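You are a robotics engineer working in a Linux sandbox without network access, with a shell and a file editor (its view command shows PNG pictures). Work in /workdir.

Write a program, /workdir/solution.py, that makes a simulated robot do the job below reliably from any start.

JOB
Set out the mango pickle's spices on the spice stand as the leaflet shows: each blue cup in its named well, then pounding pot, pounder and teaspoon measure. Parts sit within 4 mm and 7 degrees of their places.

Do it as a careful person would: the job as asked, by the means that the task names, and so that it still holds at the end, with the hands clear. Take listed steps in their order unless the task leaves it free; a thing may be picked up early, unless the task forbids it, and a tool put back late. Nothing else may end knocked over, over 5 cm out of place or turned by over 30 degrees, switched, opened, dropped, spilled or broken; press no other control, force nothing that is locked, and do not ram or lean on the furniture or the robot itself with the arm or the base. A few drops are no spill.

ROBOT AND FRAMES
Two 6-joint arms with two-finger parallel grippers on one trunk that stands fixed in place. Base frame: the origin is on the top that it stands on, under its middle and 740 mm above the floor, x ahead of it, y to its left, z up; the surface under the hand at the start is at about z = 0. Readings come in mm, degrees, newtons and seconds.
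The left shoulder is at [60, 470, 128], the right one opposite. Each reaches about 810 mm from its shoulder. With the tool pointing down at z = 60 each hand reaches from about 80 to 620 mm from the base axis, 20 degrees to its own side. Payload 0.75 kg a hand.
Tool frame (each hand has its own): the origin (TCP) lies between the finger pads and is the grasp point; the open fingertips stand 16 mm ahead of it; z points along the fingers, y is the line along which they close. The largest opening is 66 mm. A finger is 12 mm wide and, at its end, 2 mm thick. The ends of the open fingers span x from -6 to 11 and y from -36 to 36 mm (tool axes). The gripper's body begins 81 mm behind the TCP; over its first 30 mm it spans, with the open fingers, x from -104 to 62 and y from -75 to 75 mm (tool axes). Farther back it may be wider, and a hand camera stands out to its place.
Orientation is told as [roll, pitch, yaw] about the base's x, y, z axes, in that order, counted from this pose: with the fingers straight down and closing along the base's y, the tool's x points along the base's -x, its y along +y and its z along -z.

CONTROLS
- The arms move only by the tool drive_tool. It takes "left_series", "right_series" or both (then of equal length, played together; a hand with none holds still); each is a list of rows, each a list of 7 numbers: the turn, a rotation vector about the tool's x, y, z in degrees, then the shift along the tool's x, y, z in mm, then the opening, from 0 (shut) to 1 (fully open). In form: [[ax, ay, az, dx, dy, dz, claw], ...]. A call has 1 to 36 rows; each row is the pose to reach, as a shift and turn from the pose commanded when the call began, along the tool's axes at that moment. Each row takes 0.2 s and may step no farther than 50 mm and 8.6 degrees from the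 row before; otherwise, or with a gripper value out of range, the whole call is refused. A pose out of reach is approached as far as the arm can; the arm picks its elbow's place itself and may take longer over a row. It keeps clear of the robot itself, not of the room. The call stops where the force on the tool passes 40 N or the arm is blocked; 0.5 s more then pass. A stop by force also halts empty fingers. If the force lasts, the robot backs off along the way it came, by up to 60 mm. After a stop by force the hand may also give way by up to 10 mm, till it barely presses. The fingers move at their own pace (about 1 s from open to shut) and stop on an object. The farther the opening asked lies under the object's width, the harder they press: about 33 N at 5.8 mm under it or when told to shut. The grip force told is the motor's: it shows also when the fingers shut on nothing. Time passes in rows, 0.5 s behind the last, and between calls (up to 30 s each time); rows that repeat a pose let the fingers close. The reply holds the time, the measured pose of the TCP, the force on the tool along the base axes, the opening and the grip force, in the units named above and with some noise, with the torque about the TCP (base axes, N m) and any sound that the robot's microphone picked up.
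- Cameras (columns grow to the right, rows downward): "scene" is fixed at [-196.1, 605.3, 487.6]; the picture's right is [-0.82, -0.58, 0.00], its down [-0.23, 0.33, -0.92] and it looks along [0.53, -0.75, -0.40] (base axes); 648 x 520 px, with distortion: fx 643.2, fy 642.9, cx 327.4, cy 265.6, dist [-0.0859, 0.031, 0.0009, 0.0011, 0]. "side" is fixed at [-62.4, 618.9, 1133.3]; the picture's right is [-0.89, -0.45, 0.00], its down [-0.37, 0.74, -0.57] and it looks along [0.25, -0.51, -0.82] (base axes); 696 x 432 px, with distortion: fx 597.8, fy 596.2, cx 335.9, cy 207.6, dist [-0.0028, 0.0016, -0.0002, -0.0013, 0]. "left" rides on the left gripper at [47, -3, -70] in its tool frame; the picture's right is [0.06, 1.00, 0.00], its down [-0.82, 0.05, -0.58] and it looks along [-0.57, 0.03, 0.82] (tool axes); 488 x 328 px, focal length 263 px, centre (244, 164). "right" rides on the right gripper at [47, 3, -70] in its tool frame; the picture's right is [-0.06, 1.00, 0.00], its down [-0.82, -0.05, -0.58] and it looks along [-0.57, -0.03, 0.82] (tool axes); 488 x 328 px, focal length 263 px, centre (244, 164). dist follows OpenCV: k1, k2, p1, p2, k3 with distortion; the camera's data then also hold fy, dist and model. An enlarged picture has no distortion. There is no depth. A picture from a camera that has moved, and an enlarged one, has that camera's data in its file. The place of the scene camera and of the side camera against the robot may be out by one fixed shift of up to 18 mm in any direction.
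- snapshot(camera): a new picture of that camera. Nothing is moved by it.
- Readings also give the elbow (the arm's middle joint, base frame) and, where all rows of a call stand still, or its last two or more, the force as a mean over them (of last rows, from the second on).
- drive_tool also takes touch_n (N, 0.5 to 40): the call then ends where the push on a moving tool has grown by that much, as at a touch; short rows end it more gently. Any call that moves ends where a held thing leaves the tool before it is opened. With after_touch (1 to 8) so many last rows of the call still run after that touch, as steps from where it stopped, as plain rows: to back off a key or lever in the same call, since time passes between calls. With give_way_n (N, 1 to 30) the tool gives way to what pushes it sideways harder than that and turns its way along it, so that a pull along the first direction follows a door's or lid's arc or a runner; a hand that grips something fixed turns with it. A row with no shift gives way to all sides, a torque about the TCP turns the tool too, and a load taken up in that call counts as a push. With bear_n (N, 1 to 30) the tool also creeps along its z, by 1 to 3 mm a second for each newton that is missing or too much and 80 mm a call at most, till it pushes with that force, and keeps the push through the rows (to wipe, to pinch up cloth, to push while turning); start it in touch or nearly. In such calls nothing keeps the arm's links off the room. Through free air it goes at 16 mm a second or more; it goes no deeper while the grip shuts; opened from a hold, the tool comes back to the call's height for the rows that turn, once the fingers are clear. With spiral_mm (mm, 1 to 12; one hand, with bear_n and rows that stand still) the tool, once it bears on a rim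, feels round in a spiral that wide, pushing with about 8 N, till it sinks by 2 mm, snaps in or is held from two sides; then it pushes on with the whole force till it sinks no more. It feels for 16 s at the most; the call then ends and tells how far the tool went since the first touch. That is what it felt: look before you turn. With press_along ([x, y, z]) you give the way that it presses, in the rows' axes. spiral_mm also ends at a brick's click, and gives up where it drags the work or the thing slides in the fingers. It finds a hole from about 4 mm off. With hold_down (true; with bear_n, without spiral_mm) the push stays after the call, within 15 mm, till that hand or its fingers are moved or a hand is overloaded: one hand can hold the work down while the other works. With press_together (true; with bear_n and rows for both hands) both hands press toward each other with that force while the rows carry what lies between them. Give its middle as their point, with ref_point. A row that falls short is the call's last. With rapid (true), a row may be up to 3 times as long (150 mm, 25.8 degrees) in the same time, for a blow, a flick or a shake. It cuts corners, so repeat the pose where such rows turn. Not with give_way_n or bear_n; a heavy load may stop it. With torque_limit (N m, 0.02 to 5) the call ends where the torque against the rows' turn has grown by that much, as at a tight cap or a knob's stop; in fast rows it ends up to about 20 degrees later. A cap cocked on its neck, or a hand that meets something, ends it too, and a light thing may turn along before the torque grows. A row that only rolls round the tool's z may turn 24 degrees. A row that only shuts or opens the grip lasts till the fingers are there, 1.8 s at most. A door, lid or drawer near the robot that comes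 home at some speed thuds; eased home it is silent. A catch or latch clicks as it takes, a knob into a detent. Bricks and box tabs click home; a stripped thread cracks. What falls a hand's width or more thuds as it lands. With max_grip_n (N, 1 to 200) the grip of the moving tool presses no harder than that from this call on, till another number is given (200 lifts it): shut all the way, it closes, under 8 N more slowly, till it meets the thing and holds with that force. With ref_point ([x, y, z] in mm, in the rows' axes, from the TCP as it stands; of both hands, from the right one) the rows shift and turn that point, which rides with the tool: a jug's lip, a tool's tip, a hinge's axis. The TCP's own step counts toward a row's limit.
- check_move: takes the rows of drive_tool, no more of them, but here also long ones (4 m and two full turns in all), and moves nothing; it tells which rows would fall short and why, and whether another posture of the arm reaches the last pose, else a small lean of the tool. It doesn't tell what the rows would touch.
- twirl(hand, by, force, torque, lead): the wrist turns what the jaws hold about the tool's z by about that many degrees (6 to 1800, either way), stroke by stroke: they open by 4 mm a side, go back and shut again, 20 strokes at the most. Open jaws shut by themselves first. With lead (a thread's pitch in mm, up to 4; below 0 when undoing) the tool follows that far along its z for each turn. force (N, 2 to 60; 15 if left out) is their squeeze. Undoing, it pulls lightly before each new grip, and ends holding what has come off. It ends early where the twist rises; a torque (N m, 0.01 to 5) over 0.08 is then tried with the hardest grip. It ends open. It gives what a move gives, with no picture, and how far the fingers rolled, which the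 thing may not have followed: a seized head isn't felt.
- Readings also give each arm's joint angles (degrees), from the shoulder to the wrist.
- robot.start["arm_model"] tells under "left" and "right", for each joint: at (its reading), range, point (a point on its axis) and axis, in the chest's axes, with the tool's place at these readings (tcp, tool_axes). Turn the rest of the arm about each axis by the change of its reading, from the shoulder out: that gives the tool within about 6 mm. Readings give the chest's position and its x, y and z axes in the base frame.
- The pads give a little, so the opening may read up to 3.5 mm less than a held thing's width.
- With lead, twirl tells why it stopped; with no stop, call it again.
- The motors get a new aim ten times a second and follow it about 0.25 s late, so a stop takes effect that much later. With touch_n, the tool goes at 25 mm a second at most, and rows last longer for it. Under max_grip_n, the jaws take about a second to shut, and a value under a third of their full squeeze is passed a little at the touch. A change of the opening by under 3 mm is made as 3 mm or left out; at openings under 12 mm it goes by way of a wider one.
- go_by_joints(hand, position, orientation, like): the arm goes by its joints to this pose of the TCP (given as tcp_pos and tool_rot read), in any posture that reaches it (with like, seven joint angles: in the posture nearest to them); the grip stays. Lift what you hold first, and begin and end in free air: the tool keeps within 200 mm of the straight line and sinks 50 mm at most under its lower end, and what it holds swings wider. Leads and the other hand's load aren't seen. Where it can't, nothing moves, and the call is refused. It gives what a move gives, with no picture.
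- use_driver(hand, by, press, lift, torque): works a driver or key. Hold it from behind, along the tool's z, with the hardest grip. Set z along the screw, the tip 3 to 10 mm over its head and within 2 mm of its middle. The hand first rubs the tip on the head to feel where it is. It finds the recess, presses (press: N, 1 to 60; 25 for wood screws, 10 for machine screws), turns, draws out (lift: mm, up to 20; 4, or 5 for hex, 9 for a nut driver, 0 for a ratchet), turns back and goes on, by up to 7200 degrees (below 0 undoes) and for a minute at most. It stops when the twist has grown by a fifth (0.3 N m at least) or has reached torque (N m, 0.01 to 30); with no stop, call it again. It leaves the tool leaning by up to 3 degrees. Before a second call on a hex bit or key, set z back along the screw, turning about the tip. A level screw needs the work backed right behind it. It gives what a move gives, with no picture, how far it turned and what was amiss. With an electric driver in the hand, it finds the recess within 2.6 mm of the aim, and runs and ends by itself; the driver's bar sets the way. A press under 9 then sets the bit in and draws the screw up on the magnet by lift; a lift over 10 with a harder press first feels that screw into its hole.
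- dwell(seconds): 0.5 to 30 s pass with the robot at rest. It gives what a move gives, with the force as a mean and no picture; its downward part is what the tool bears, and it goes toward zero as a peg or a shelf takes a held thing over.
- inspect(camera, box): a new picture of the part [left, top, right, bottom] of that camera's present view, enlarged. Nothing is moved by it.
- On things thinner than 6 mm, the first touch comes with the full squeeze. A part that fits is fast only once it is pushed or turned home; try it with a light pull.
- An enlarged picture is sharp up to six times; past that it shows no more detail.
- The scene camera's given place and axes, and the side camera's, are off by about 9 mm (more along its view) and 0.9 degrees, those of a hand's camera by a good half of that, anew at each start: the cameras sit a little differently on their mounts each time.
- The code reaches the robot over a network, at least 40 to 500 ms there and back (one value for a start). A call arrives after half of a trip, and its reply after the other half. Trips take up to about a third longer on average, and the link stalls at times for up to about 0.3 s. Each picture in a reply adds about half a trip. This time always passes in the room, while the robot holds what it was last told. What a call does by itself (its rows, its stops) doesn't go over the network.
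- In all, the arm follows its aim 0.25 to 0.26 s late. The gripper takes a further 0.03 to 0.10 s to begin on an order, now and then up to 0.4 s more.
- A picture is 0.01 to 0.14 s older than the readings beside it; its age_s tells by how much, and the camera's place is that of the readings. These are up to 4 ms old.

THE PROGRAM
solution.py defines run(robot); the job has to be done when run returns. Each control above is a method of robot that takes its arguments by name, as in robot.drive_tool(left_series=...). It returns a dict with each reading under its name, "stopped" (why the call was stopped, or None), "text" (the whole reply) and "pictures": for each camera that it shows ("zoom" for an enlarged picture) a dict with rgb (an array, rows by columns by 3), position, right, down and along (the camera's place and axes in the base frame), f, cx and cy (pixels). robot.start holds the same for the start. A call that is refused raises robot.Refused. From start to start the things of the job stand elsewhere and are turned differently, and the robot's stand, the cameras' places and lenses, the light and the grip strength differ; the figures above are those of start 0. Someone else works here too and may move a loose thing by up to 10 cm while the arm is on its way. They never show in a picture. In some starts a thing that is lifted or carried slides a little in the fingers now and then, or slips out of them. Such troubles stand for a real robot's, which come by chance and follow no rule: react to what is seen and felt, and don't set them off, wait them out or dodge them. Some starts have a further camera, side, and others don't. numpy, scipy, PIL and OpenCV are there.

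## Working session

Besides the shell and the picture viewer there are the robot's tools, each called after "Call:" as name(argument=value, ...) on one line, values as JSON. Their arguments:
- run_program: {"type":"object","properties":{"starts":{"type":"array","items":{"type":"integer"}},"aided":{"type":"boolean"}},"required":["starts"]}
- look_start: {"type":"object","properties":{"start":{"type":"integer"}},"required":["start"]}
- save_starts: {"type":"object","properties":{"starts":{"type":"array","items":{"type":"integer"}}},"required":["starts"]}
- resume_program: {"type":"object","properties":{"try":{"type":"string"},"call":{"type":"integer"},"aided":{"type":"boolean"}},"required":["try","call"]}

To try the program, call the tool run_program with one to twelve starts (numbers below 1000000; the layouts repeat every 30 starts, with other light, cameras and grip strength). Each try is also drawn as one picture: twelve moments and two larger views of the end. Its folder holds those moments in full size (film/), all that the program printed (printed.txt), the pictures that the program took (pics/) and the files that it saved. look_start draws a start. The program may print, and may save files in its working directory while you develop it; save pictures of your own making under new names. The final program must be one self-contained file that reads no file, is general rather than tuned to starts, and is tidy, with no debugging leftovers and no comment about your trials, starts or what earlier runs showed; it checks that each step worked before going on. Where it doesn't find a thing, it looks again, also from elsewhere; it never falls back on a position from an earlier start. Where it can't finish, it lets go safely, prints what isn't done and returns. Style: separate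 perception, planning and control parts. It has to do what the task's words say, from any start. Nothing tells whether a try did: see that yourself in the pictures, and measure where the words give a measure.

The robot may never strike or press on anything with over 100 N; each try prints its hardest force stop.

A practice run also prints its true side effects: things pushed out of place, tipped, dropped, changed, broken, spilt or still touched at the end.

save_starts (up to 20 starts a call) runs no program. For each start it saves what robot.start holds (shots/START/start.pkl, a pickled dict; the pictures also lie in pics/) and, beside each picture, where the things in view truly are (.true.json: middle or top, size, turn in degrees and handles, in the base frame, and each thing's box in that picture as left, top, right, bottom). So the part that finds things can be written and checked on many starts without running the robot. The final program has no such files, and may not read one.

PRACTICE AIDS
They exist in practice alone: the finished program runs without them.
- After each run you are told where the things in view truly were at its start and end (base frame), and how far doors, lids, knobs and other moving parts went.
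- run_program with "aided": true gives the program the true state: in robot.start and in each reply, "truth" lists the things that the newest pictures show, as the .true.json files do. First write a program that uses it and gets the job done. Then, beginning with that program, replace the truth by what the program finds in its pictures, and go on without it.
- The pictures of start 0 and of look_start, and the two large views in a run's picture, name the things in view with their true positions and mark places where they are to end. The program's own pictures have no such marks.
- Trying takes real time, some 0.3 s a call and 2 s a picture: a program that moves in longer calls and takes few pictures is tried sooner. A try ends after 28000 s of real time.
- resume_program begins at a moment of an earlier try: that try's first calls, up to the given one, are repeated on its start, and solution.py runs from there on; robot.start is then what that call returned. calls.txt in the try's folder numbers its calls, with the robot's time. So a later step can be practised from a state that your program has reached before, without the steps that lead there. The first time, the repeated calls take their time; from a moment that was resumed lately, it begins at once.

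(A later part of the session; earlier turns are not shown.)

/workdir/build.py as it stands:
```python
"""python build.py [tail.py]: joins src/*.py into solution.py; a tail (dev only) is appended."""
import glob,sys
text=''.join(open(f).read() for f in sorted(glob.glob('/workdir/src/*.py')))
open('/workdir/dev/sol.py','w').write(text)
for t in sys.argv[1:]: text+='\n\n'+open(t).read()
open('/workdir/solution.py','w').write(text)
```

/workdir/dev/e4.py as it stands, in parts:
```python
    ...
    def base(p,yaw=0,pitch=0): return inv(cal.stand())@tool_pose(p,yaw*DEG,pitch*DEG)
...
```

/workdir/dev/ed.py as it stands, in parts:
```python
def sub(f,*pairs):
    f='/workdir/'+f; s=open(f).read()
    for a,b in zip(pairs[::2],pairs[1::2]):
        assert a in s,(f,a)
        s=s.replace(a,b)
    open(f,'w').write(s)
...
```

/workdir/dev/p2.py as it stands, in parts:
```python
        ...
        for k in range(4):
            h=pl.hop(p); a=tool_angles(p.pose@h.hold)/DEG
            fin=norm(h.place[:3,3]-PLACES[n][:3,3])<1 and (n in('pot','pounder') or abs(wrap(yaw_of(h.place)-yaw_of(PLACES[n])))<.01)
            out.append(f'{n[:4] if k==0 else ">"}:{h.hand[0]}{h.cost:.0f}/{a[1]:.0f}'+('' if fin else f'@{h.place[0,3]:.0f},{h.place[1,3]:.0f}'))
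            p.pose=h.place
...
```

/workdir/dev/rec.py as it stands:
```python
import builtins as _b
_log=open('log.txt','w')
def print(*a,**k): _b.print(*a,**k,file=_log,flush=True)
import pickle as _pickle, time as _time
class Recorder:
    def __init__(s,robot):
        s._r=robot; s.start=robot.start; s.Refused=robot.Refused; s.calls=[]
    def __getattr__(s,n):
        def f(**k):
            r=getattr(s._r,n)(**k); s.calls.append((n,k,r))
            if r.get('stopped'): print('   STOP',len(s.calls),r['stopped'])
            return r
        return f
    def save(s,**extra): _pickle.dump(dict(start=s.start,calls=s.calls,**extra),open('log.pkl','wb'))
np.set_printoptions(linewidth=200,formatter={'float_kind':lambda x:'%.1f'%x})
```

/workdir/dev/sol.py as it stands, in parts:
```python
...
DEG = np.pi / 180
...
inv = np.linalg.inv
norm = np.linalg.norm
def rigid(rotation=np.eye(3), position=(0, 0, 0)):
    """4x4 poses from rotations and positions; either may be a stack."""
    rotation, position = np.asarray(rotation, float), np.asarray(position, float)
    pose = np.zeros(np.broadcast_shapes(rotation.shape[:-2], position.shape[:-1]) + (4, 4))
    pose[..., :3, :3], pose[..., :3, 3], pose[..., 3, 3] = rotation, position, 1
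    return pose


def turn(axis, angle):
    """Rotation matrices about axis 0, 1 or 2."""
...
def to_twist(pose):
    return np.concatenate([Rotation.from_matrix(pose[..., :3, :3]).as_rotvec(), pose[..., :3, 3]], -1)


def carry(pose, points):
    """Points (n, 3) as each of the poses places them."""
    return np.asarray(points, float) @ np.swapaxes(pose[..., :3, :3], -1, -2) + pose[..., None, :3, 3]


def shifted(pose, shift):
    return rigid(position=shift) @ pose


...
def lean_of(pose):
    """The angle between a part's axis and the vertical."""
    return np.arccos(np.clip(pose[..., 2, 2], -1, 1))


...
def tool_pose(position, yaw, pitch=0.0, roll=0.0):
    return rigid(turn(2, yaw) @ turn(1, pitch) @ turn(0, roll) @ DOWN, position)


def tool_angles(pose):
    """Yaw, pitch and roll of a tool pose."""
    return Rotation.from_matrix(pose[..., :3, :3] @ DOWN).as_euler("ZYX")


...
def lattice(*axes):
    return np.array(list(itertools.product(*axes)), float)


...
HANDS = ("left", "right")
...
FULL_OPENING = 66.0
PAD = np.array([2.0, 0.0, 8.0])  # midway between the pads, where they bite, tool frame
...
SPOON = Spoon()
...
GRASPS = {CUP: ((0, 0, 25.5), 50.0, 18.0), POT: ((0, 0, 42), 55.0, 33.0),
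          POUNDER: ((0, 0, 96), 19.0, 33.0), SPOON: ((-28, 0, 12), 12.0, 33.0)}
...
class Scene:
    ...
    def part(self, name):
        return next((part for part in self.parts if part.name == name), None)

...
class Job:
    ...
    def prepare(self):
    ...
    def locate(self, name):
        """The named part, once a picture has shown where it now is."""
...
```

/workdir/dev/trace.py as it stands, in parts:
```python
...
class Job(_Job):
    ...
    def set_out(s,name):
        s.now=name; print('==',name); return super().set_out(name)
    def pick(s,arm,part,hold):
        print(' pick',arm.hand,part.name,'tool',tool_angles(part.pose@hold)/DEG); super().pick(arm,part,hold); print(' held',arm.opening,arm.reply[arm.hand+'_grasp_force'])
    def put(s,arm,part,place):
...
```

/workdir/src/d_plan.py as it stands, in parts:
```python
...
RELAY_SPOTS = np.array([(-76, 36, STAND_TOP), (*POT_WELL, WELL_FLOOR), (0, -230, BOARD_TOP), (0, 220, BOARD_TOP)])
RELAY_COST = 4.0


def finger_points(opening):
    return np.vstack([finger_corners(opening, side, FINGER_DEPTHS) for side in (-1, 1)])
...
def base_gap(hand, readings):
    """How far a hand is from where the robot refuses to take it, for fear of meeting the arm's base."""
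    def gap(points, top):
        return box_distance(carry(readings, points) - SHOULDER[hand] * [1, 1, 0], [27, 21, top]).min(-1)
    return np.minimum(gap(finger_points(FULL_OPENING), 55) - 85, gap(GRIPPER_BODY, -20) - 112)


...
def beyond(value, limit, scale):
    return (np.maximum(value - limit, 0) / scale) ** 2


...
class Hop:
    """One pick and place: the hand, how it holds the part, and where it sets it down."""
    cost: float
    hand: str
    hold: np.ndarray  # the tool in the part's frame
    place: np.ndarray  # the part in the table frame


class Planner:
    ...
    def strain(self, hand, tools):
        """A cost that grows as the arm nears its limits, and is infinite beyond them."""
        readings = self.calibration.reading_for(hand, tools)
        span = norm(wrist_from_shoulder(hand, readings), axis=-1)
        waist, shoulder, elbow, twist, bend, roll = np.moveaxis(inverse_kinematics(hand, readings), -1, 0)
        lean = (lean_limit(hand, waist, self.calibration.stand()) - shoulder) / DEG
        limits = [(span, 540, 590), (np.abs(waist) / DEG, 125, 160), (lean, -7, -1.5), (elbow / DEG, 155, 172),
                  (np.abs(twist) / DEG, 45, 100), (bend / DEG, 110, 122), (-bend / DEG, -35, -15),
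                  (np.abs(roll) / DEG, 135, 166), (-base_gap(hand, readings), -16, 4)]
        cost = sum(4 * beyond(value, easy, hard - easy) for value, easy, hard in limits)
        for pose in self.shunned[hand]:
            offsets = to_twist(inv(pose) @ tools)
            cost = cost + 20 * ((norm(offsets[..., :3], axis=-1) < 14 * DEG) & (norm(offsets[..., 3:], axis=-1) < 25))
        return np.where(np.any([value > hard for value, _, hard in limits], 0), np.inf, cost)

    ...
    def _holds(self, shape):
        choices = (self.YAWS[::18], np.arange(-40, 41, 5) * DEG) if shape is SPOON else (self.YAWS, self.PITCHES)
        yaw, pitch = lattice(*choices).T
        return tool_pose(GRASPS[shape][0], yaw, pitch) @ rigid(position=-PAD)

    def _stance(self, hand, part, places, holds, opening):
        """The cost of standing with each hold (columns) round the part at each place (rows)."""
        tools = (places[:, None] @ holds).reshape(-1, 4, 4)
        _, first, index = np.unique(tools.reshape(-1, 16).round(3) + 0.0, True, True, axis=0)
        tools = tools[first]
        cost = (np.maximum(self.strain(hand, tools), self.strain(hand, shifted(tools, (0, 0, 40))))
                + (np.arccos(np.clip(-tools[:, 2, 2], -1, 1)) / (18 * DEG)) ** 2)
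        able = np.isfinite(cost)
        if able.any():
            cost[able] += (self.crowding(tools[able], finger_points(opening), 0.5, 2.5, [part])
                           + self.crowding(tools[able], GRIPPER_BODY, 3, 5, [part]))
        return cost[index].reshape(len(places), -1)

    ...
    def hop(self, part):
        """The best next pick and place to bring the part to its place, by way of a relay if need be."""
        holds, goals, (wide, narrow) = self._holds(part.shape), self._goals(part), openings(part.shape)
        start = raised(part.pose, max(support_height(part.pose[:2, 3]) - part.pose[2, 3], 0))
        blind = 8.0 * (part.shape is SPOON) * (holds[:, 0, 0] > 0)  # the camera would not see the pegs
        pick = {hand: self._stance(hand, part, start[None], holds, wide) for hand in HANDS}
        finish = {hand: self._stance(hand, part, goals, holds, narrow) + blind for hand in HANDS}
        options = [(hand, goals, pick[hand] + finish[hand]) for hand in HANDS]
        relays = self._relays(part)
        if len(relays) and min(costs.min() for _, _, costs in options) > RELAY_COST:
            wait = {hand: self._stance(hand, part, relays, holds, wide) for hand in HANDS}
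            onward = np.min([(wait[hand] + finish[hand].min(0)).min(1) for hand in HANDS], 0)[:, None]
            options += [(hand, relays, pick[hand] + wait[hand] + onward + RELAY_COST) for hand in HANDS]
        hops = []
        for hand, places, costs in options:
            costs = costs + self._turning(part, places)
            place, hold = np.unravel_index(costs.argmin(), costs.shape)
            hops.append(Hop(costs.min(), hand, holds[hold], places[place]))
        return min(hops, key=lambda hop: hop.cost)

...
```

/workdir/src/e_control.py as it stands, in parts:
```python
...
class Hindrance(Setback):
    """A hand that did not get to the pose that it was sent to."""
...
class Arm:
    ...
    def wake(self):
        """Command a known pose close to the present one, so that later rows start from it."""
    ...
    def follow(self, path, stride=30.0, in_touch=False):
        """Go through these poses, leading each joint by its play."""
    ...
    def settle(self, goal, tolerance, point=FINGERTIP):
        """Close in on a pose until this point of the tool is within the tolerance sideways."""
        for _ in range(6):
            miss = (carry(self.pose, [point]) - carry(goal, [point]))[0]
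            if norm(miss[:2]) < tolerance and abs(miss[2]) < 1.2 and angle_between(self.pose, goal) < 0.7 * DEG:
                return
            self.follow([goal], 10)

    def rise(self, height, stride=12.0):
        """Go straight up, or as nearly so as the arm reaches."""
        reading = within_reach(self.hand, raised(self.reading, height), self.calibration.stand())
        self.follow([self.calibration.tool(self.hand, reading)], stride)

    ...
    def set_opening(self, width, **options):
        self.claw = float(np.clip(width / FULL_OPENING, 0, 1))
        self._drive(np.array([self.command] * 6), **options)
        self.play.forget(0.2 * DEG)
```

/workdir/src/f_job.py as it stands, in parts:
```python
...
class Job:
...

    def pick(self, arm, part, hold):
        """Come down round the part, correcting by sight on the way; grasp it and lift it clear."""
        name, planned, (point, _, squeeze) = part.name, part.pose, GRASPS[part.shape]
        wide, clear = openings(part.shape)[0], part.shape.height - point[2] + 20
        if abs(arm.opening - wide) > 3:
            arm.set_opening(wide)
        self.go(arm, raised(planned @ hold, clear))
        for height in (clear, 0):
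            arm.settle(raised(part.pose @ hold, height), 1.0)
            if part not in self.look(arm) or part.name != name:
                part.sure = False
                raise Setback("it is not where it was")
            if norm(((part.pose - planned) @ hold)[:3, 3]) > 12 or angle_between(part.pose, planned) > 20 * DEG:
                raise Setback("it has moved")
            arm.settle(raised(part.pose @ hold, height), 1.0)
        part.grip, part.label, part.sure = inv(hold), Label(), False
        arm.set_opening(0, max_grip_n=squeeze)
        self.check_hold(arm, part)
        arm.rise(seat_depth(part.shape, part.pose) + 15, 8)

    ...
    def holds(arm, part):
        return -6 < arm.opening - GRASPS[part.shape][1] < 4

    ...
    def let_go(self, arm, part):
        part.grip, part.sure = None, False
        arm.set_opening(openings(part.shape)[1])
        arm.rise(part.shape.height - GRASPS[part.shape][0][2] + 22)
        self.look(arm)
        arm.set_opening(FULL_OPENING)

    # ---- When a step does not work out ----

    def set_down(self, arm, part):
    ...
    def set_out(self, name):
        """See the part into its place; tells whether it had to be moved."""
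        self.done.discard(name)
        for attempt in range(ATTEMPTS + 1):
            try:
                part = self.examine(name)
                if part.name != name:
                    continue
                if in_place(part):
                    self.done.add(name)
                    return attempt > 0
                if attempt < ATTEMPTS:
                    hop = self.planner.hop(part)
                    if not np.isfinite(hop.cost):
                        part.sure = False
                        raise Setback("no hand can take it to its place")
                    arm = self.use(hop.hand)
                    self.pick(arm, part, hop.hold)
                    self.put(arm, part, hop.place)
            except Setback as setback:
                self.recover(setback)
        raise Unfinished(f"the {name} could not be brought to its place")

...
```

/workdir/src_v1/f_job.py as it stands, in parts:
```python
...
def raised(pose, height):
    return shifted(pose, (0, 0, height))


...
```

```bash
cd /workdir && rm -rf src_v3 && cp -r src src_v3 && cd dev && python - <<'E'
from ed import *
sub('src/d_plan.py',
'''RELAY_COST = 4.0
''','''RELAY_COST = 4.0
# Where there is little room, the hand comes at the spoon leaning to one side; the spoon rolls as the fingers shut.
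SPOON_LEANS = rigid(turn(0, np.array([-12, 12]) * DEG), (0, 0, 14.5)) @ rigid(position=(0, 0, -12))
''',
'''    hold: np.ndarray  # the tool in the part's frame
''','''    grasp: np.ndarray  # the tool in the part's frame before the fingers shut
    hold: np.ndarray  # and after
''',
'''    """How far a hand is from where the robot refuses to take it, for fear of meeting the arm's base."""''',
'''    """About how far a hand is from where the robot refuses to take it, for fear of meeting the arm's base."""''',
'''                  (np.abs(roll) / DEG, 135, 166), (-base_gap(hand, readings), -16, 4)]
        cost = sum(4 * beyond(value, easy, hard - easy) for value, easy, hard in limits)
        for pose in self.shunned[hand]:
            offsets = to_twist(inv(pose) @ tools)
            cost = cost + 20 * ((norm(offsets[..., :3], axis=-1) < 14 * DEG) & (norm(offsets[..., 3:], axis=-1) < 25))
''','''                  (np.abs(roll) / DEG, 135, 166)]
        cost = sum(4 * beyond(value, easy, hard - easy) for value, easy, hard in limits)
        cost = cost + beyond(-base_gap(hand, readings), -18, 10)
        for pose in self.shunned[hand]:
            cost = cost + 30 * np.exp(-((to_twist(inv(pose) @ tools) / np.repeat([15 * DEG, 30], 3)) ** 2).sum(-1))
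''',
'''        choices = (self.YAWS[::18], np.arange(-40, 41, 5) * DEG) if shape is SPOON else (self.YAWS, self.PITCHES)
        yaw, pitch = lattice(*choices).T
        return tool_pose(GRASPS[shape][0], yaw, pitch) @ rigid(position=-PAD)
''','''        point = np.array(GRASPS[shape][0])
        if shape is SPOON:  # taken the other way round, it is held by its middle, so that its bowl stays in view
            pitches = np.arange(-40, 41, 5) * DEG
            tools = np.concatenate([tool_pose(point, 0, pitches), tool_pose((5, 0, point[2]), np.pi, pitches[6:])])
        else:
            tools = tool_pose(point, *lattice(self.YAWS, self.PITCHES).T)
        return tools @ rigid(position=-PAD)
''',
'''self.strain(hand, shifted(tools, (0, 0, 40))))''','''self.strain(hand, raised(tools, 30)))''',
'''        blind = 8.0 * (part.shape is SPOON) * (holds[:, 0, 0] > 0)  # the camera would not see the pegs
        pick = {hand: self._stance(hand, part, start[None], holds, wide) for hand in HANDS}
        finish = {hand: self._stance(hand, part, goals, holds, narrow) + blind for hand in HANDS}
''','''        leans = np.array([np.eye(4), *(SPOON_LEANS if part.shape is SPOON else ())])
        leaning = {hand: self._stance(hand, part, start @ leans, holds, wide) + 2 * (lean_of(leans) > 0)[:, None]
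                   for hand in HANDS}
        pick = {hand: costs.min(0) for hand, costs in leaning.items()}
        finish = {hand: self._stance(hand, part, goals, holds, narrow) for hand in HANDS}
''',
'''            hops.append(Hop(costs.min(), hand, holds[hold], places[place]))''',
'''            lean = leans[leaning[hand][:, hold].argmin()]
            hops.append(Hop(costs.min(), hand, lean @ holds[hold], holds[hold], places[place]))''')
sub('src/e_control.py',
'''            self.follow([goal], 10)

''','''            self.follow([goal], 10)
        if norm(carry(self.pose, [point]) - carry(goal, [point])) > 4.5:
            raise Hindrance(f"the {self.hand} hand stopped short", goal)

''')
sub('src/f_job.py',
'''    def pick(self, arm, part, hold):''','''    def pick(self, arm, part, grasp, hold):''',
'''raised(planned @ hold, clear)''','''raised(planned @ grasp, clear)''',
'''raised(part.pose @ hold, height)''','''raised(part.pose @ grasp, height)''',
'''((part.pose - planned) @ hold)''','''((part.pose - planned) @ grasp)''',
'''self.pick(arm, part, hop.hold)''','''self.pick(arm, part, hop.grasp, hop.hold)''',
'''                arm.set_opening(FULL_OPENING)
                arm.rise(np.clip(190 - arm.pose[2, 3], 1, 50))
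                arm.wake()
''','''                if not arm.claw:
                    arm.set_opening(arm.opening + 12)
                arm.rise(np.clip(190 - arm.pose[2, 3], 1, 50))
                arm.set_opening(FULL_OPENING)
                arm.wake()
''')
sub('dev/trace.py','def pick(s,arm,part,hold):','def pick(s,arm,part,grasp,hold):','tool_angles(part.pose@hold)','tool_angles(part.pose@grasp)','super().pick(arm,part,hold)','super().pick(arm,part,grasp,hold)')
sub('dev/p2.py','a=tool_angles(p.pose@h.hold)/DEG','a=tool_angles(p.pose@h.grasp)/DEG',"{a[1]:.0f}'+","{a[1]:.0f}'+(f'R{a[2]:.0f}' if abs(a[2])>1 else '')+('REV' if n=='spoon' and h.hold[0,0]>0 else '')+")
E
cd .. && python build.py dev/rec.py dev/trace.py && cd dev && (python p2.py 1 > /tmp/p2a.txt & python p2.py 2 > /tmp/p2b.txt; wait); for f in /tmp/p2a.txt /tmp/p2b.txt; do sed 's/\].*poun:/] poun:/' $f | tr '\n' ';' | cut -c1-3000; echo; grep -c inf $f; grep -o '[a-z>]*:[lr][0-9][0-9]/[-0-9]*' $f | tr '\n' ' '; echo; done
```

```text
0 [330. -67.] poun:l0/0 spoo:r10/0;1 [330. -67.] poun:l0/0 spoo:r16/-10;2 [280. -17.] poun:l0/0 spoo:r10/0;3 [180. -17.] poun:l0/0 spoo:r10/0;4 [180. -17.] poun:l0/0 spoo:r10/0;5 [180. -17.] poun:l0/0 spoo:r10/0;6 [330. -67.] poun:l0/0 spoo:r12/0;7 [180. -17.] poun:l0/0 spoo:r10/0;8 [230. -17.] poun:l0/0 spoo:r9/0;9 [330. -67.] poun:l0/0 spoo:r10/0;10 [180. -17.] poun:l0/0 spoo:r10/0;11 [180. -17.] poun:l0/0 spoo:r10/0;12 [180. -17.] poun:l0/0 spoo:r10/0;13 [180. -17.] poun:l0/0 spoo:r10/0;14 [330. -67.] poun:l0/0 spoo:r10/0;15 [180. -17.] poun:l0/0 spoo:r10/0;16 [180. -17.] poun:l0/0 spoo:r10/0;17 [330. -67.] poun:l0/0 spoo:r17/-15;18 [180. -17.] poun:l0/0 spoo:r10/0;19 [180. -17.] poun:l0/0 spoo:r10/0;20 [180. -17.] poun:l0/0 spoo:r10/0;21 [180. -17.] poun:l0/0 spoo:r15/-10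;22 [180. -17.] poun:l0/0 spoo:r10/0;23 [180. -17.] poun:l0/0 spoo:r10/0;24 [280. -67.] poun:l0/0 spoo:r10/0;25 [180. -17.] poun:l0/0 spoo:r19/0R12;26 [180. -17.] poun:l0/0 spoo:r10/0;27 [330. -67.] poun:l0/0 spoo:r15/15;28 [330. -67.] poun:l0/0 spoo:r10/0;29 [180. -17.] poun:l0/0 spoo:r10/0;

0
spoo:r10/0 spoo:r16/-10 spoo:r10/0 must:l10/0 spoo:r10/0 spoo:r10/0 spoo:r10/0 spoo:r12/0 spoo:r10/0 spoo:r10/0 spoo:r10/0 spoo:r10/0 spoo:r10/0 spoo:r10/0 spoo:r10/0 spoo:r10/0 spoo:r10/0 spoo:r17/-15 spoo:r10/0 spoo:r10/0 spoo:r10/0 spoo:r15/-10 spoo:r10/0 spoo:r10/0 spoo:r10/0 spoo:r19/0 spoo:r10/0 spoo:r15/15 spoo:r10/0 must:l10/0 spoo:r10/0 
0 [330. -67.] poun:l0/0 spoo:r10/0;1 [330. -67.] poun:l0/0 spoo:r16/-10;2 [280. -17.] poun:l0/0 spoo:r10/0;3 [180. -17.] poun:l0/0 spoo:r10/0;4 [180. -17.] poun:l0/0 spoo:r10/0;5 [180. -17.] poun:l0/0 spoo:r10/0;6 [330. -67.] poun:l0/0 spoo:r12/0;7 [180. -17.] poun:l0/0 spoo:r10/0;8 [230. -17.] poun:l0/0 spoo:r9/0;9 [330. -67.] poun:l0/0 spoo:r10/0;10 [180. -17.] poun:l0/0 spoo:r10/0;11 [180. -17.] poun:l0/0 spoo:r10/0;12 [180. -17.] poun:l0/0 spoo:r10/0;13 [180. -17.] poun:l0/0 spoo:r10/0;14 [330. -67.] poun:l0/0 spoo:r10/0;15 [180. -17.] poun:l0/0 spoo:r10/0;16 [180. -17.] poun:l0/0 spoo:r10/0;17 [330. -67.] poun:l0/0 spoo:r17/-15;18 [180. -17.] poun:l0/0 spoo:r10/0;19 [180. -17.] poun:l0/0 spoo:r10/0;20 [180. -17.] poun:l0/0 spoo:r10/0;21 [180. -17.] poun:l0/0 spoo:r15/-10;22 [180. -17.] poun:l0/0 spoo:r10/0;23 [180. -17.] poun:l0/0 spoo:r10/0;24 [280. -67.] poun:l0/0 spoo:r10/0;25 [180. -17.] poun:l0/0 spoo:r21/0R12;26 [180. -17.] poun:l0/0 spoo:r10/0;27 [330. -67.] poun:l0/0 spoo:r16/15;28 [330. -67.] poun:l0/0 spoo:r10/0;29 [180. -17.] poun:l0/0 spoo:r10/0;

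0
spoo:r10/0 spoo:r16/-10 spoo:r10/0 must:l10/0 spoo:r10/0 spoo:r10/0 spoo:r10/0 spoo:r12/0 spoo:r10/0 spoo:r10/0 spoo:r10/0 spoo:r10/0 spoo:r10/0 spoo:r10/0 spoo:r10/0 spoo:r10/0 spoo:r10/0 spoo:r17/-15 spoo:r10/0 spoo:r10/0 spoo:r10/0 spoo:r15/-10 spoo:r10/0 must:l10/10 spoo:r10/0 spoo:r10/0 spoo:r21/0 spoo:r10/0 spoo:r16/15 spoo:r10/0 must:l10/0 spoo:r10/0 
```

```bash
cd /workdir && cat > dev/only.py <<'E'
def _do(s):
    s.prepare()
    p=s.locate('spoon')
    if p.pose[0,3]>-90:   # force the reversed hold for the first hop
        stance=s.planner._stance
        def forced(hand,part,places,holds,opening):
            c=stance(hand,part,places,holds,opening)
            if len(places)==3 and not hasattr(s,'once'): c=c+np.where(holds[:,0,0]>0,0,np.inf)
            return c
        s.planner._stance=forced
        put=s.put
        def put2(*a): s.once=1; return put(*a)
        s.put=put2
    s.set_out('spoon')
Job.do=_do
E
python build.py dev/rec.py dev/trace.py dev/only.py
```

```text
(no output)
```

Call:
run_program(starts=[355,25,55,1,17,21], aided=true)

```text
start 355: the program ran to its end; ended at 144 s after 73 calls; force stops 0; side effects: none; picture: runs/023_start355/film.png
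truly, at the start (base frame, mm): turmeric cup middle [91.0, -230.0, 26.0], turned -45.0 degrees; chilli cup middle [234.0, -300.0, 26.0], turned 27.0 degrees; hing cup middle [108.0, 268.0, 26.0], turned -92.0 degrees; mustard cup middle [291.0, 239.0, 26.0], turned 92.0 degrees; salt cup middle [77.0, 159.0, 26.0], turned -169.0 degrees; brass pounding pot middle [258.0, -217.0, 33.0], turned -21.0 degrees; brass pounder middle [220.0, 268.0, 61.0], turned -90.0 degrees; teaspoon measure middle [74.0, -314.0, 16.0], turned -11.0 degrees
truly, at the end (base frame, mm): turmeric cup middle [91.0, -230.0, 26.0], turned -45.0 degrees; chilli cup middle [234.0, -300.0, 26.0], turned 26.0 degrees; hing cup middle [108.0, 268.0, 26.0], turned -92.0 degrees; mustard cup middle [291.0, 239.0, 26.0], turned 91.0 degrees; salt cup middle [77.0, 159.0, 26.0], turned -169.0 degrees; brass pounding pot middle [258.0, -217.0, 33.0], turned -21.0 degrees; brass pounder middle [220.0, 268.0, 61.0], turned -90.0 degrees; teaspoon measure middle [102.0, -83.0, 48.0], turned -90.0 degrees
pictures 23 calls 73

start 25: the program ran to its end; ended at 119 s after 57 calls; force stops 0; side effects: none; picture: runs/023_start25/film.png
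truly, at the start (base frame, mm): turmeric cup middle [91.0, -230.0, 26.0], turned -45.0 degrees; chilli cup middle [234.0, -300.0, 26.0], turned 27.0 degrees; hing cup middle [108.0, 268.0, 26.0], turned -92.0 degrees; mustard cup middle [291.0, 239.0, 26.0], turned 92.0 degrees; salt cup middle [77.0, 159.0, 26.0], turned -169.0 degrees; brass pounding pot middle [258.0, -217.0, 33.0], turned -21.0 degrees; brass pounder middle [220.0, 268.0, 61.0], turned -90.0 degrees; teaspoon measure middle [74.0, -314.0, 16.0], turned -11.0 degrees
truly, at the end (base frame, mm): turmeric cup middle [91.0, -230.0, 26.0], turned -45.0 degrees; chilli cup middle [234.0, -300.0, 26.0], turned 26.0 degrees; hing cup middle [108.0, 268.0, 26.0], turned -92.0 degrees; mustard cup middle [291.0, 239.0, 26.0], turned 91.0 degrees; salt cup middle [77.0, 159.0, 26.0], turned -169.0 degrees; brass pounding pot middle [258.0, -217.0, 33.0], turned -21.0 degrees; brass pounder middle [220.0, 268.0, 61.0], turned -90.0 degrees; teaspoon measure middle [103.0, -83.0, 48.0], turned -90.0 degrees
pictures 20 calls 57

start 55: the program ran to its end; ended at 333 s after 170 calls; force stops 8, the hardest at 56 N; side effects: none; picture: runs/023_start55/film.png
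truly, at the start (base frame, mm): turmeric cup middle [91.0, -230.0, 26.0], turned -45.0 degrees; chilli cup middle [234.0, -300.0, 26.0], turned 27.0 degrees; hing cup middle [108.0, 268.0, 26.0], turned -92.0 degrees; mustard cup middle [291.0, 239.0, 26.0], turned 92.0 degrees; salt cup middle [77.0, 159.0, 26.0], turned -169.0 degrees; brass pounding pot middle [258.0, -217.0, 33.0], turned -21.0 degrees; brass pounder middle [220.0, 268.0, 61.0], turned -90.0 degrees; teaspoon measure middle [74.0, -314.0, 16.0], turned -11.0 degrees; spice stand leaflet middle [448.0, 13.0, 133.0], turned -87.0 degrees
truly, at the end (base frame, mm): turmeric cup middle [150.0, -202.0, 26.0], turned -14.0 degrees; chilli cup middle [235.0, -299.0, 26.0], turned 27.0 degrees; hing cup middle [108.0, 269.0, 26.0], turned -92.0 degrees; mustard cup middle [291.0, 240.0, 26.0], turned 92.0 degrees; salt cup middle [77.0, 159.0, 26.0], turned -169.0 degrees; brass pounding pot middle [259.0, -216.0, 33.0], turned -21.0 degrees; brass pounder middle [220.0, 269.0, 61.0], turned -90.0 degrees; teaspoon measure middle [180.0, -246.0, 16.0], turned 89.0 degrees
pictures 25 calls 170

start 1: the program ran to its end; ended at 146 s after 82 calls; force stops 0; side effects: none; picture: runs/023_start1/film.png
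truly, at the start (base frame, mm): turmeric cup middle [258.0, -272.0, 26.0], turned -110.0 degrees; chilli cup middle [335.0, -359.0, 26.0], turned -101.0 degrees; hing cup middle [284.0, 212.0, 26.0], turned 5.0 degrees; mustard cup middle [366.0, 140.0, 26.0], turned -95.0 degrees; salt cup middle [229.0, 119.0, 26.0], turned -158.0 degrees; brass pounding pot middle [388.0, -273.0, 33.0], turned 140.0 degrees; brass pounder middle [370.0, 218.0, 61.0], turned -90.0 degrees; teaspoon measure middle [445.0, -366.0, 16.0], turned 169.0 degrees; spice stand middle [330.0, -67.0, 29.0], turned -90.0 degrees; spice work board middle [330.0, -67.0, 14.0], turned -90.0 degrees; spice stand leaflet middle [592.0, -9.0, 133.0], turned -95.0 degrees
truly, at the end (base frame, mm): turmeric cup middle [258.0, -272.0, 26.0], turned -110.0 degrees; chilli cup middle [335.0, -359.0, 26.0], turned -101.0 degrees; hing cup middle [284.0, 212.0, 26.0], turned 5.0 degrees; mustard cup middle [366.0, 140.0, 26.0], turned -95.0 degrees; salt cup middle [229.0, 119.0, 26.0], turned -158.0 degrees; brass pounding pot middle [388.0, -273.0, 33.0], turned 140.0 degrees; brass pounder middle [370.0, 218.0, 61.0], turned -90.0 degrees; teaspoon measure middle [445.0, -366.0, 16.0], turned 169.0 degrees; spice stand middle [330.0, -67.0, 29.0], turned -90.0 degrees; spice work board middle [330.0, -67.0, 14.0], turned -90.0 degrees
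pictures 21 calls 82

start 17: the program ran to its end; ended at 153 s after 82 calls; force stops 0; side effects: none; picture: runs/023_start17/film.png
truly, at the start (base frame, mm): turmeric cup middle [219.0, -267.0, 26.0], turned 120.0 degrees; chilli cup middle [224.0, -355.0, 26.0], turned 86.0 degrees; hing cup middle [253.0, 234.0, 26.0], turned -56.0 degrees; mustard cup middle [342.0, 133.0, 26.0], turned -83.0 degrees; salt cup middle [237.0, 131.0, 26.0], turned 109.0 degrees; brass pounding pot middle [315.0, -308.0, 33.0], turned -68.0 degrees; brass pounder middle [370.0, 218.0, 61.0], turned -90.0 degrees; teaspoon measure middle [449.0, -360.0, 16.0], turned -157.0 degrees; spice stand middle [330.0, -67.0, 29.0], turned -90.0 degrees; spice work board middle [330.0, -67.0, 14.0], turned -90.0 degrees; spice stand leaflet middle [586.0, -40.0, 133.0], turned -92.0 degrees
truly, at the end (base frame, mm): turmeric cup middle [219.0, -267.0, 26.0], turned 120.0 degrees; chilli cup middle [224.0, -355.0, 26.0], turned 86.0 degrees; hing cup middle [253.0, 234.0, 26.0], turned -56.0 degrees; mustard cup middle [342.0, 133.0, 26.0], turned -83.0 degrees; salt cup middle [237.0, 131.0, 26.0], turned 109.0 degrees; brass pounding pot middle [315.0, -308.0, 33.0], turned -68.0 degrees; brass pounder middle [370.0, 218.0, 61.0], turned -90.0 degrees; teaspoon measure middle [449.0, -360.0, 16.0], turned -157.0 degrees; steel tray middle [210.0, 705.0, 11.0], turned -90.0 degrees; spice stand middle [330.0, -67.0, 29.0], turned -90.0 degrees; spice work board middle [330.0, -67.0, 14.0], turned -90.0 degrees
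pictures 21 calls 82

start 21: the program ran to its end; ended at 148 s after 82 calls; force stops 0; side effects: none; picture: runs/023_start21/film.png
truly, at the start (base frame, mm): turmeric cup middle [101.0, -245.0, 26.0], turned 76.0 degrees; chilli cup middle [185.0, -309.0, 26.0], turned -101.0 degrees; hing cup middle [77.0, 282.0, 26.0], turned 113.0 degrees; mustard cup middle [257.0, 194.0, 26.0], turned -51.0 degrees; salt cup middle [131.0, 179.0, 26.0], turned 28.0 degrees; brass pounding pot middle [200.0, -222.0, 33.0], turned -90.0 degrees; brass pounder middle [220.0, 268.0, 61.0], turned -90.0 degrees; teaspoon measure middle [297.0, -314.0, 16.0], turned -178.0 degrees
truly, at the end (base frame, mm): turmeric cup middle [101.0, -245.0, 26.0], turned 76.0 degrees; chilli cup middle [185.0, -309.0, 26.0], turned -101.0 degrees; hing cup middle [77.0, 282.0, 26.0], turned 113.0 degrees; mustard cup middle [257.0, 194.0, 26.0], turned -51.0 degrees; salt cup middle [131.0, 179.0, 26.0], turned 28.0 degrees; brass pounding pot middle [200.0, -222.0, 33.0], turned -90.0 degrees; brass pounder middle [220.0, 268.0, 61.0], turned -90.0 degrees; teaspoon measure middle [297.0, -314.0, 16.0], turned -178.0 degrees; spice stand leaflet middle [448.0, -34.0, 133.0], turned -88.0 degrees
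pictures 21 calls 82
```

```bash
cd /workdir
for s in 55 1; do echo "--- $s"; grep -v ' calibrate \| prepare \| find_stand ' runs/023_start$s/log.txt | cut -c1-230 | head -48; done; for s in 355 25; do echo "--- $s"; grep -A14 '== spoon' runs/023_start$s/log.txt | cut -c1-200; done
```

```text
--- 55
 11 c29 l search     reg 9/0.62 n7 w65.9 
 12 c32 r search     reg 0/0.00 n8 w65.9 
== spoon
 pick right spoon tool [170.2 0.0 12.0]
   STOP 36 stopped in row 1 (right hand): the force on the tool passed its limit at 41 N (the readings are from after the stop); the commanded pose is now the measured one
Setback: the right arm stopped: stopped in row 1 (right hand): the force on the tool passed its limit at 41 N (the readings are from after the stop); the commanded pose is now the measured one.
 pick right spoon tool [170.2 25.0 0.0]
 13 c45 r pick       reg 0/0.00 n8 w35.6 S [-108.2 -297.7 8.9] yaw 169.7 lean 0.0 | err [-3.2 -0.7 0.9] z 8.0 yaw 169 tilt 0
   STOP 49 stopped in row 5 (right hand): the force on the tool passed its limit at 46 N (the readings are from after the stop); the commanded pose is now the measured one
Setback: the right arm stopped: stopped in row 5 (right hand): the force on the tool passed its limit at 46 N (the readings are from after the stop); the commanded pose is now the measured one.
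 pick right spoon tool [169.7 -20.0 0.0]
 14 c57 r pick       reg 0/0.00 n8 w36.0 S [-108.6 -297.2 7.5] yaw 169.6 lean 0.0 | err [-3.6 -0.2 -0.5] z 8.0 yaw 169 tilt 0
   STOP 59 stopped in row 4 (right hand): the force on the tool passed its limit at 56 N (the readings are from after the stop); the commanded pose is now the measured one
Setback: the right arm stopped: stopped in row 4 (right hand): the force on the tool passed its limit at 56 N (the readings are from after the stop); the commanded pose is now the measured one.
 pick right spoon tool [-10.4 0.0 -12.0]
 15 c67 r pick       reg 0/0.00 n8 w35.6 S [-106.9 -297.5 8.9] yaw 169.2 lean 0.0 | err [-1.9 -0.5 0.9] z 8.0 yaw 169 tilt 0
Setback: the right hand fell short.
 pick right spoon tool [172.4 14.7 12.4]
 16 c80 r pick       reg 0/0.00 n8 w34.6 S [-107.6 -297.5 9.2] yaw 169.5 lean 0.0 | err [-2.6 -0.5 1.2] z 8.0 yaw 169 tilt 0
   STOP 87 stopped in row 4 (right hand): the force on the tool passed its limit at 48 N (the readings are from after the stop); the commanded pose is now the measured one
Setback: the right arm stopped: stopped in row 4 (right hand): the force on the tool passed its limit at 48 N (the readings are from after the stop); the commanded pose is now the measured one.
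 pick right spoon tool [167.4 -9.8 12.2]
   STOP 94 stopped in row 4 (right hand): the force on the tool passed its limit at 44 N (the readings are from after the stop); the commanded pose is now the measured one
Setback: the right arm stopped: stopped in row 4 (right hand): the force on the tool passed its limit at 44 N (the readings are from after the stop); the commanded pose is now the measured one.
 pick right spoon tool [-14.8 19.5 -12.7]
 17 c104 r pick       reg 0/0.00 n8 w36.0 S [-106.1 -297.8 8.7] yaw 169.3 lean 0.0 | err [-1.1 -0.8 0.7] z 8.0 yaw 169 tilt 0
   STOP 112 stopped in row 4 (right hand): the force on the tool passed its limit at 42 N (the readings are from after the stop); the commanded pose is now the measured one
Setback: the right arm stopped: stopped in row 4 (right hand): the force on the tool passed its limit at 42 N (the readings are from after the stop); the commanded pose is now the measured one.
 pick right spoon tool [162.5 -29.3 13.8]
 18 c126 r pick       reg 0/0.00 n8 w36.0 S [-112.3 -296.6 8.7] yaw 169.4 lean 0.0 | err [-7.3 -0.6 0.7] z 8.0 yaw 169 tilt 0
   STOP 129 stopped in row 4 (right hand): the force on the tool passed its limit at 48 N (the readings are from after the stop); the commanded pose is now the measured one
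Setback: the right arm stopped: stopped in row 4 (right hand): the force on the tool passed its limit at 48 N (the readings are from after the stop); the commanded pose is now the measured one.
 pick right spoon tool [-8.5 -9.8 -12.2]
 19 c137 r pick       reg 0/0.00 n8 w36.0 S [-106.9 -296.9 9.3] yaw 169.3 lean 0.0 | err [-1.9 -0.9 1.3] z 8.0 yaw 169 tilt 0
 20 c144 r pick       reg 0/0.00 n8 w36.0 S [-106.6 -297.1 9.3] yaw 169.5 lean 0.0 | err [-1.6 -1.1 1.3] z 8.0 yaw 169 tilt 0
 held 11.2 33.2
 put [0.0 -230.0 8.0] tool [89.4 -10.0 0.0]
 21 c148 r align      reg 6/0.82 n8 w11.2 S [0.1 -228.3 18.2] yaw -90.6 lean 0.6 pad [-33.8 -0.2 7.4] | err [0.1 -1.2 1.2] z 16.0 yaw -91 tilt 1
 22 c151 r align      reg 4/0.76 n8 w11.2 S [-0.0 -230.4 11.7] yaw -90.3 lean 0.2 pad [-33.7 -0.2 7.4] | err [-0.1 -1.4 1.7] z 10.0 yaw -90 tilt 0
 23 c153 r lower      reg 3/0.64 n8 w11.2 S [-0.7 -229.9 9.2] yaw -90.3 lean 0.2 pad [-33.7 -0.2 7.7] | err [-0.7 -0.9 1.2] z 8.0 yaw -90 tilt 0
 24 c156 r let_go     reg 101/0.87 n8 w22.3 S [-0.5 -230.1 8.6] yaw -90.2 lean 0.0 | err [-0.5 -1.1 0.6] z 8.0 yaw -90 tilt 0
 pick right spoon tool [-90.2 0.0 0.0]
   STOP 162 stopped in row 4 (right hand): the force on the tool passed its limit at 40 N (the readings are from after the stop); the commanded pose is now the measured one
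Setback: the right arm stopped: stopped in row 4 (right hand): the force on the tool passed its limit at 40 N (the readings are from after the stop); the commanded pose is now the measured one.
Setback: the spoon could not be brought to its place.
Not in place: turmeric, chilli, hing, mustard, salt, pot, pounder, spoon.
--- 1
== spoon
Setback: no hand can take it to its place.
 11 c33 r locate     reg 0/0.00 n8 w66.0 S [116.8 -300.1 7.0] yaw -10.9 lean 0.0 | err [1.8 -1.1 -1.0] z 8.0 yaw -11 tilt 0
Setback: no hand can take it to its place.
 12 c38 r locate     reg 0/0.00 n8 w66.0 S [116.6 -300.2 7.2] yaw -10.9 lean 0.0 | err [1.6 -1.2 -0.8] z 8.0 yaw -11 tilt 0
Setback: no hand can take it to its place.
 13 c43 r locate     reg 0/0.00 n8 w66.0 S [116.6 -299.8 7.6] yaw -10.8 lean 0.0 | err [1.6 -0.8 -0.4] z 8.0 yaw -11 tilt 0
Setback: no hand can take it to its place.
 14 c48 r locate     reg 0/0.00 n8 w66.0 S [116.5 -300.2 7.5] yaw -10.9 lean 0.0 | err [1.5 -1.2 -0.5] z 8.0 yaw -11 tilt 0
Setback: no hand can take it to its place.
 15 c53 r locate     reg 0/0.00 n8 w66.0 S [117.0 -300.0 6.9] yaw -11.0 lean 0.0 | err [2.0 -1.0 -1.1] z 8.0 yaw -11 tilt 0
Setback: no hand can take it to its place.
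 16 c58 r locate     reg 0/0.00 n8 w66.0 S [116.6 -300.2 7.3] yaw -10.9 lean 0.0 | err [1.6 -1.2 -0.7] z 8.0 yaw -11 tilt 0
Setback: no hand can take it to its place.
 17 c63 r locate     reg 0/0.00 n8 w66.0 S [116.5 -300.1 7.6] yaw -10.9 lean 0.0 | err [1.5 -1.1 -0.4] z 8.0 yaw -11 tilt 0
Setback: no hand can take it to its place.
 18 c68 r locate     reg 0/0.00 n8 w66.0 S [116.6 -300.4 7.1] yaw -11.0 lean 0.0 | err [1.6 -1.4 -0.9] z 8.0 yaw -11 tilt 0
Setback: no hand can take it to its place.
 19 c73 r locate     reg 0/0.00 n8 w66.0 S [116.9 -300.0 7.0] yaw -11.0 lean 0.0 | err [1.9 -1.0 -1.0] z 8.0 yaw -11 tilt 0
Setback: no hand can take it to its place.
 20 c78 r locate     reg 0/0.00 n8 w66.0 S [117.0 -300.0 7.0] yaw -10.9 lean 0.0 | err [2.0 -1.0 -1.0] z 8.0 yaw -11 tilt 0
Setback: the spoon could not be brought to its place.
Not in place: turmeric, chilli, hing, mustard, salt, pot, pounder, spoon.
--- 355
== spoon
 pick right spoon tool [170.2 0.0 12.0]
 16 c47 r pick       reg 0/0.00 n8 w36.1 S [-106.9 -297.0 8.5] yaw 169.5 lean 0.0 | err [-0.9 -0.0 0.5] z 8.0 yaw 169 tilt 0
 17 c49 r pick       reg 0/0.00 n8 w36.1 S [-108.2 -297.2 7.4] yaw 169.5 lean 0.0 | err [-2.2 -0.2 -0.6] z 8.0 yaw 169 tilt 0
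 held 11.2 33.2
 put [-78.0 -66.5 40.0] tool [90.0 0.0 0.0]
 18 c56 r align      reg 38/0.69 n8 w11.2 S [-76.2 -68.5 65.1] yaw 90.0 lean 1.5 pad [0.9 0.1 -1.2] | err [0.0 -0.5 1.1] z 63.0 yaw 90 tilt 1
 19 c62 r align      reg 36/0.72 n8 w11.2 S [-77.1 -66.5 53.6] yaw 89.5 lean 0.3 pad [0.8 0.1 -1.3] | err [-0.1 -0.4 1.6] z 51.0 yaw 90 tilt 1
 20 c65 r lower      reg 40/0.77 n8 w11.2 S [-78.3 -64.5 46.7] yaw 89.9 lean 0.2 pad [-0.5 0.1 -1.2] | err [-0.3 0.6 0.7] z 44.0 yaw 90 tilt 2
 21 c68 r lower      reg 41/0.72 n8 w11.2 S [-78.3 -66.5 41.3] yaw 90.0 lean 0.7 pad [0.8 0.1 -1.2] | err [-0.4 -0.4 1.3] z 40.0 yaw 90 tilt 1
 22 c71 r let_go     reg 66/0.81 n8 w22.2 S [-78.1 -66.3 41.5] yaw 90.0 lean 0.0 | err [-0.1 -0.3 1.5] z 40.0 yaw 90 tilt 0
Not in place: turmeric, chilli, hing, mustard, salt, pot, pounder.
--- 25
== spoon
 pick right spoon tool [170.0 0.0 12.0]
 13 c36 r pick       reg 0/0.00 n8 w36.0 S [-108.0 -297.6 7.5] yaw 169.2 lean 0.0 | err [-2.0 -0.6 -0.5] z 8.0 yaw 169 tilt 0
 14 c39 r pick       reg 0/0.00 n8 w36.0 S [-107.0 -297.3 9.0] yaw 169.6 lean 0.0 | err [-1.0 -0.3 1.0] z 8.0 yaw 169 tilt 0
 held 11.2 32.6
 put [-78.0 -66.5 40.0] tool [90.0 0.0 0.0]
 15 c44 r align      reg 30/0.72 n8 w11.2 S [-78.5 -67.9 63.6] yaw 89.6 lean 0.6 pad [0.3 0.0 0.5] | err [-0.4 -0.8 1.6] z 62.0 yaw 89 tilt 1
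 16 c47 r align      reg 34/0.76 n8 w11.2 S [-77.8 -66.6 53.2] yaw 90.0 lean 0.4 pad [0.4 0.0 0.4] | err [0.2 -0.6 2.2] z 51.0 yaw 90 tilt 0
 17 c49 r lower      reg 40/0.71 n8 w11.2 S [-77.7 -66.0 45.5] yaw 90.0 lean 0.4 pad [0.4 0.1 0.3] | err [-0.6 0.0 1.5] z 43.0 yaw 90 tilt 0
 18 c52 r lower      reg 39/0.65 n8 w11.2 S [-77.6 -66.1 41.7] yaw 90.0 lean 0.7 pad [0.3 0.1 0.2] | err [-0.6 0.0 1.7] z 40.0 yaw 90 tilt 0
 19 c55 r let_go     reg 65/0.80 n8 w22.1 S [-77.5 -65.9 41.1] yaw 89.8 lean 0.0 | err [-0.5 0.1 1.1] z 40.0 yaw 90 tilt 0
Not in place: turmeric, chilli, hing, mustard, salt, pot, pounder.
```

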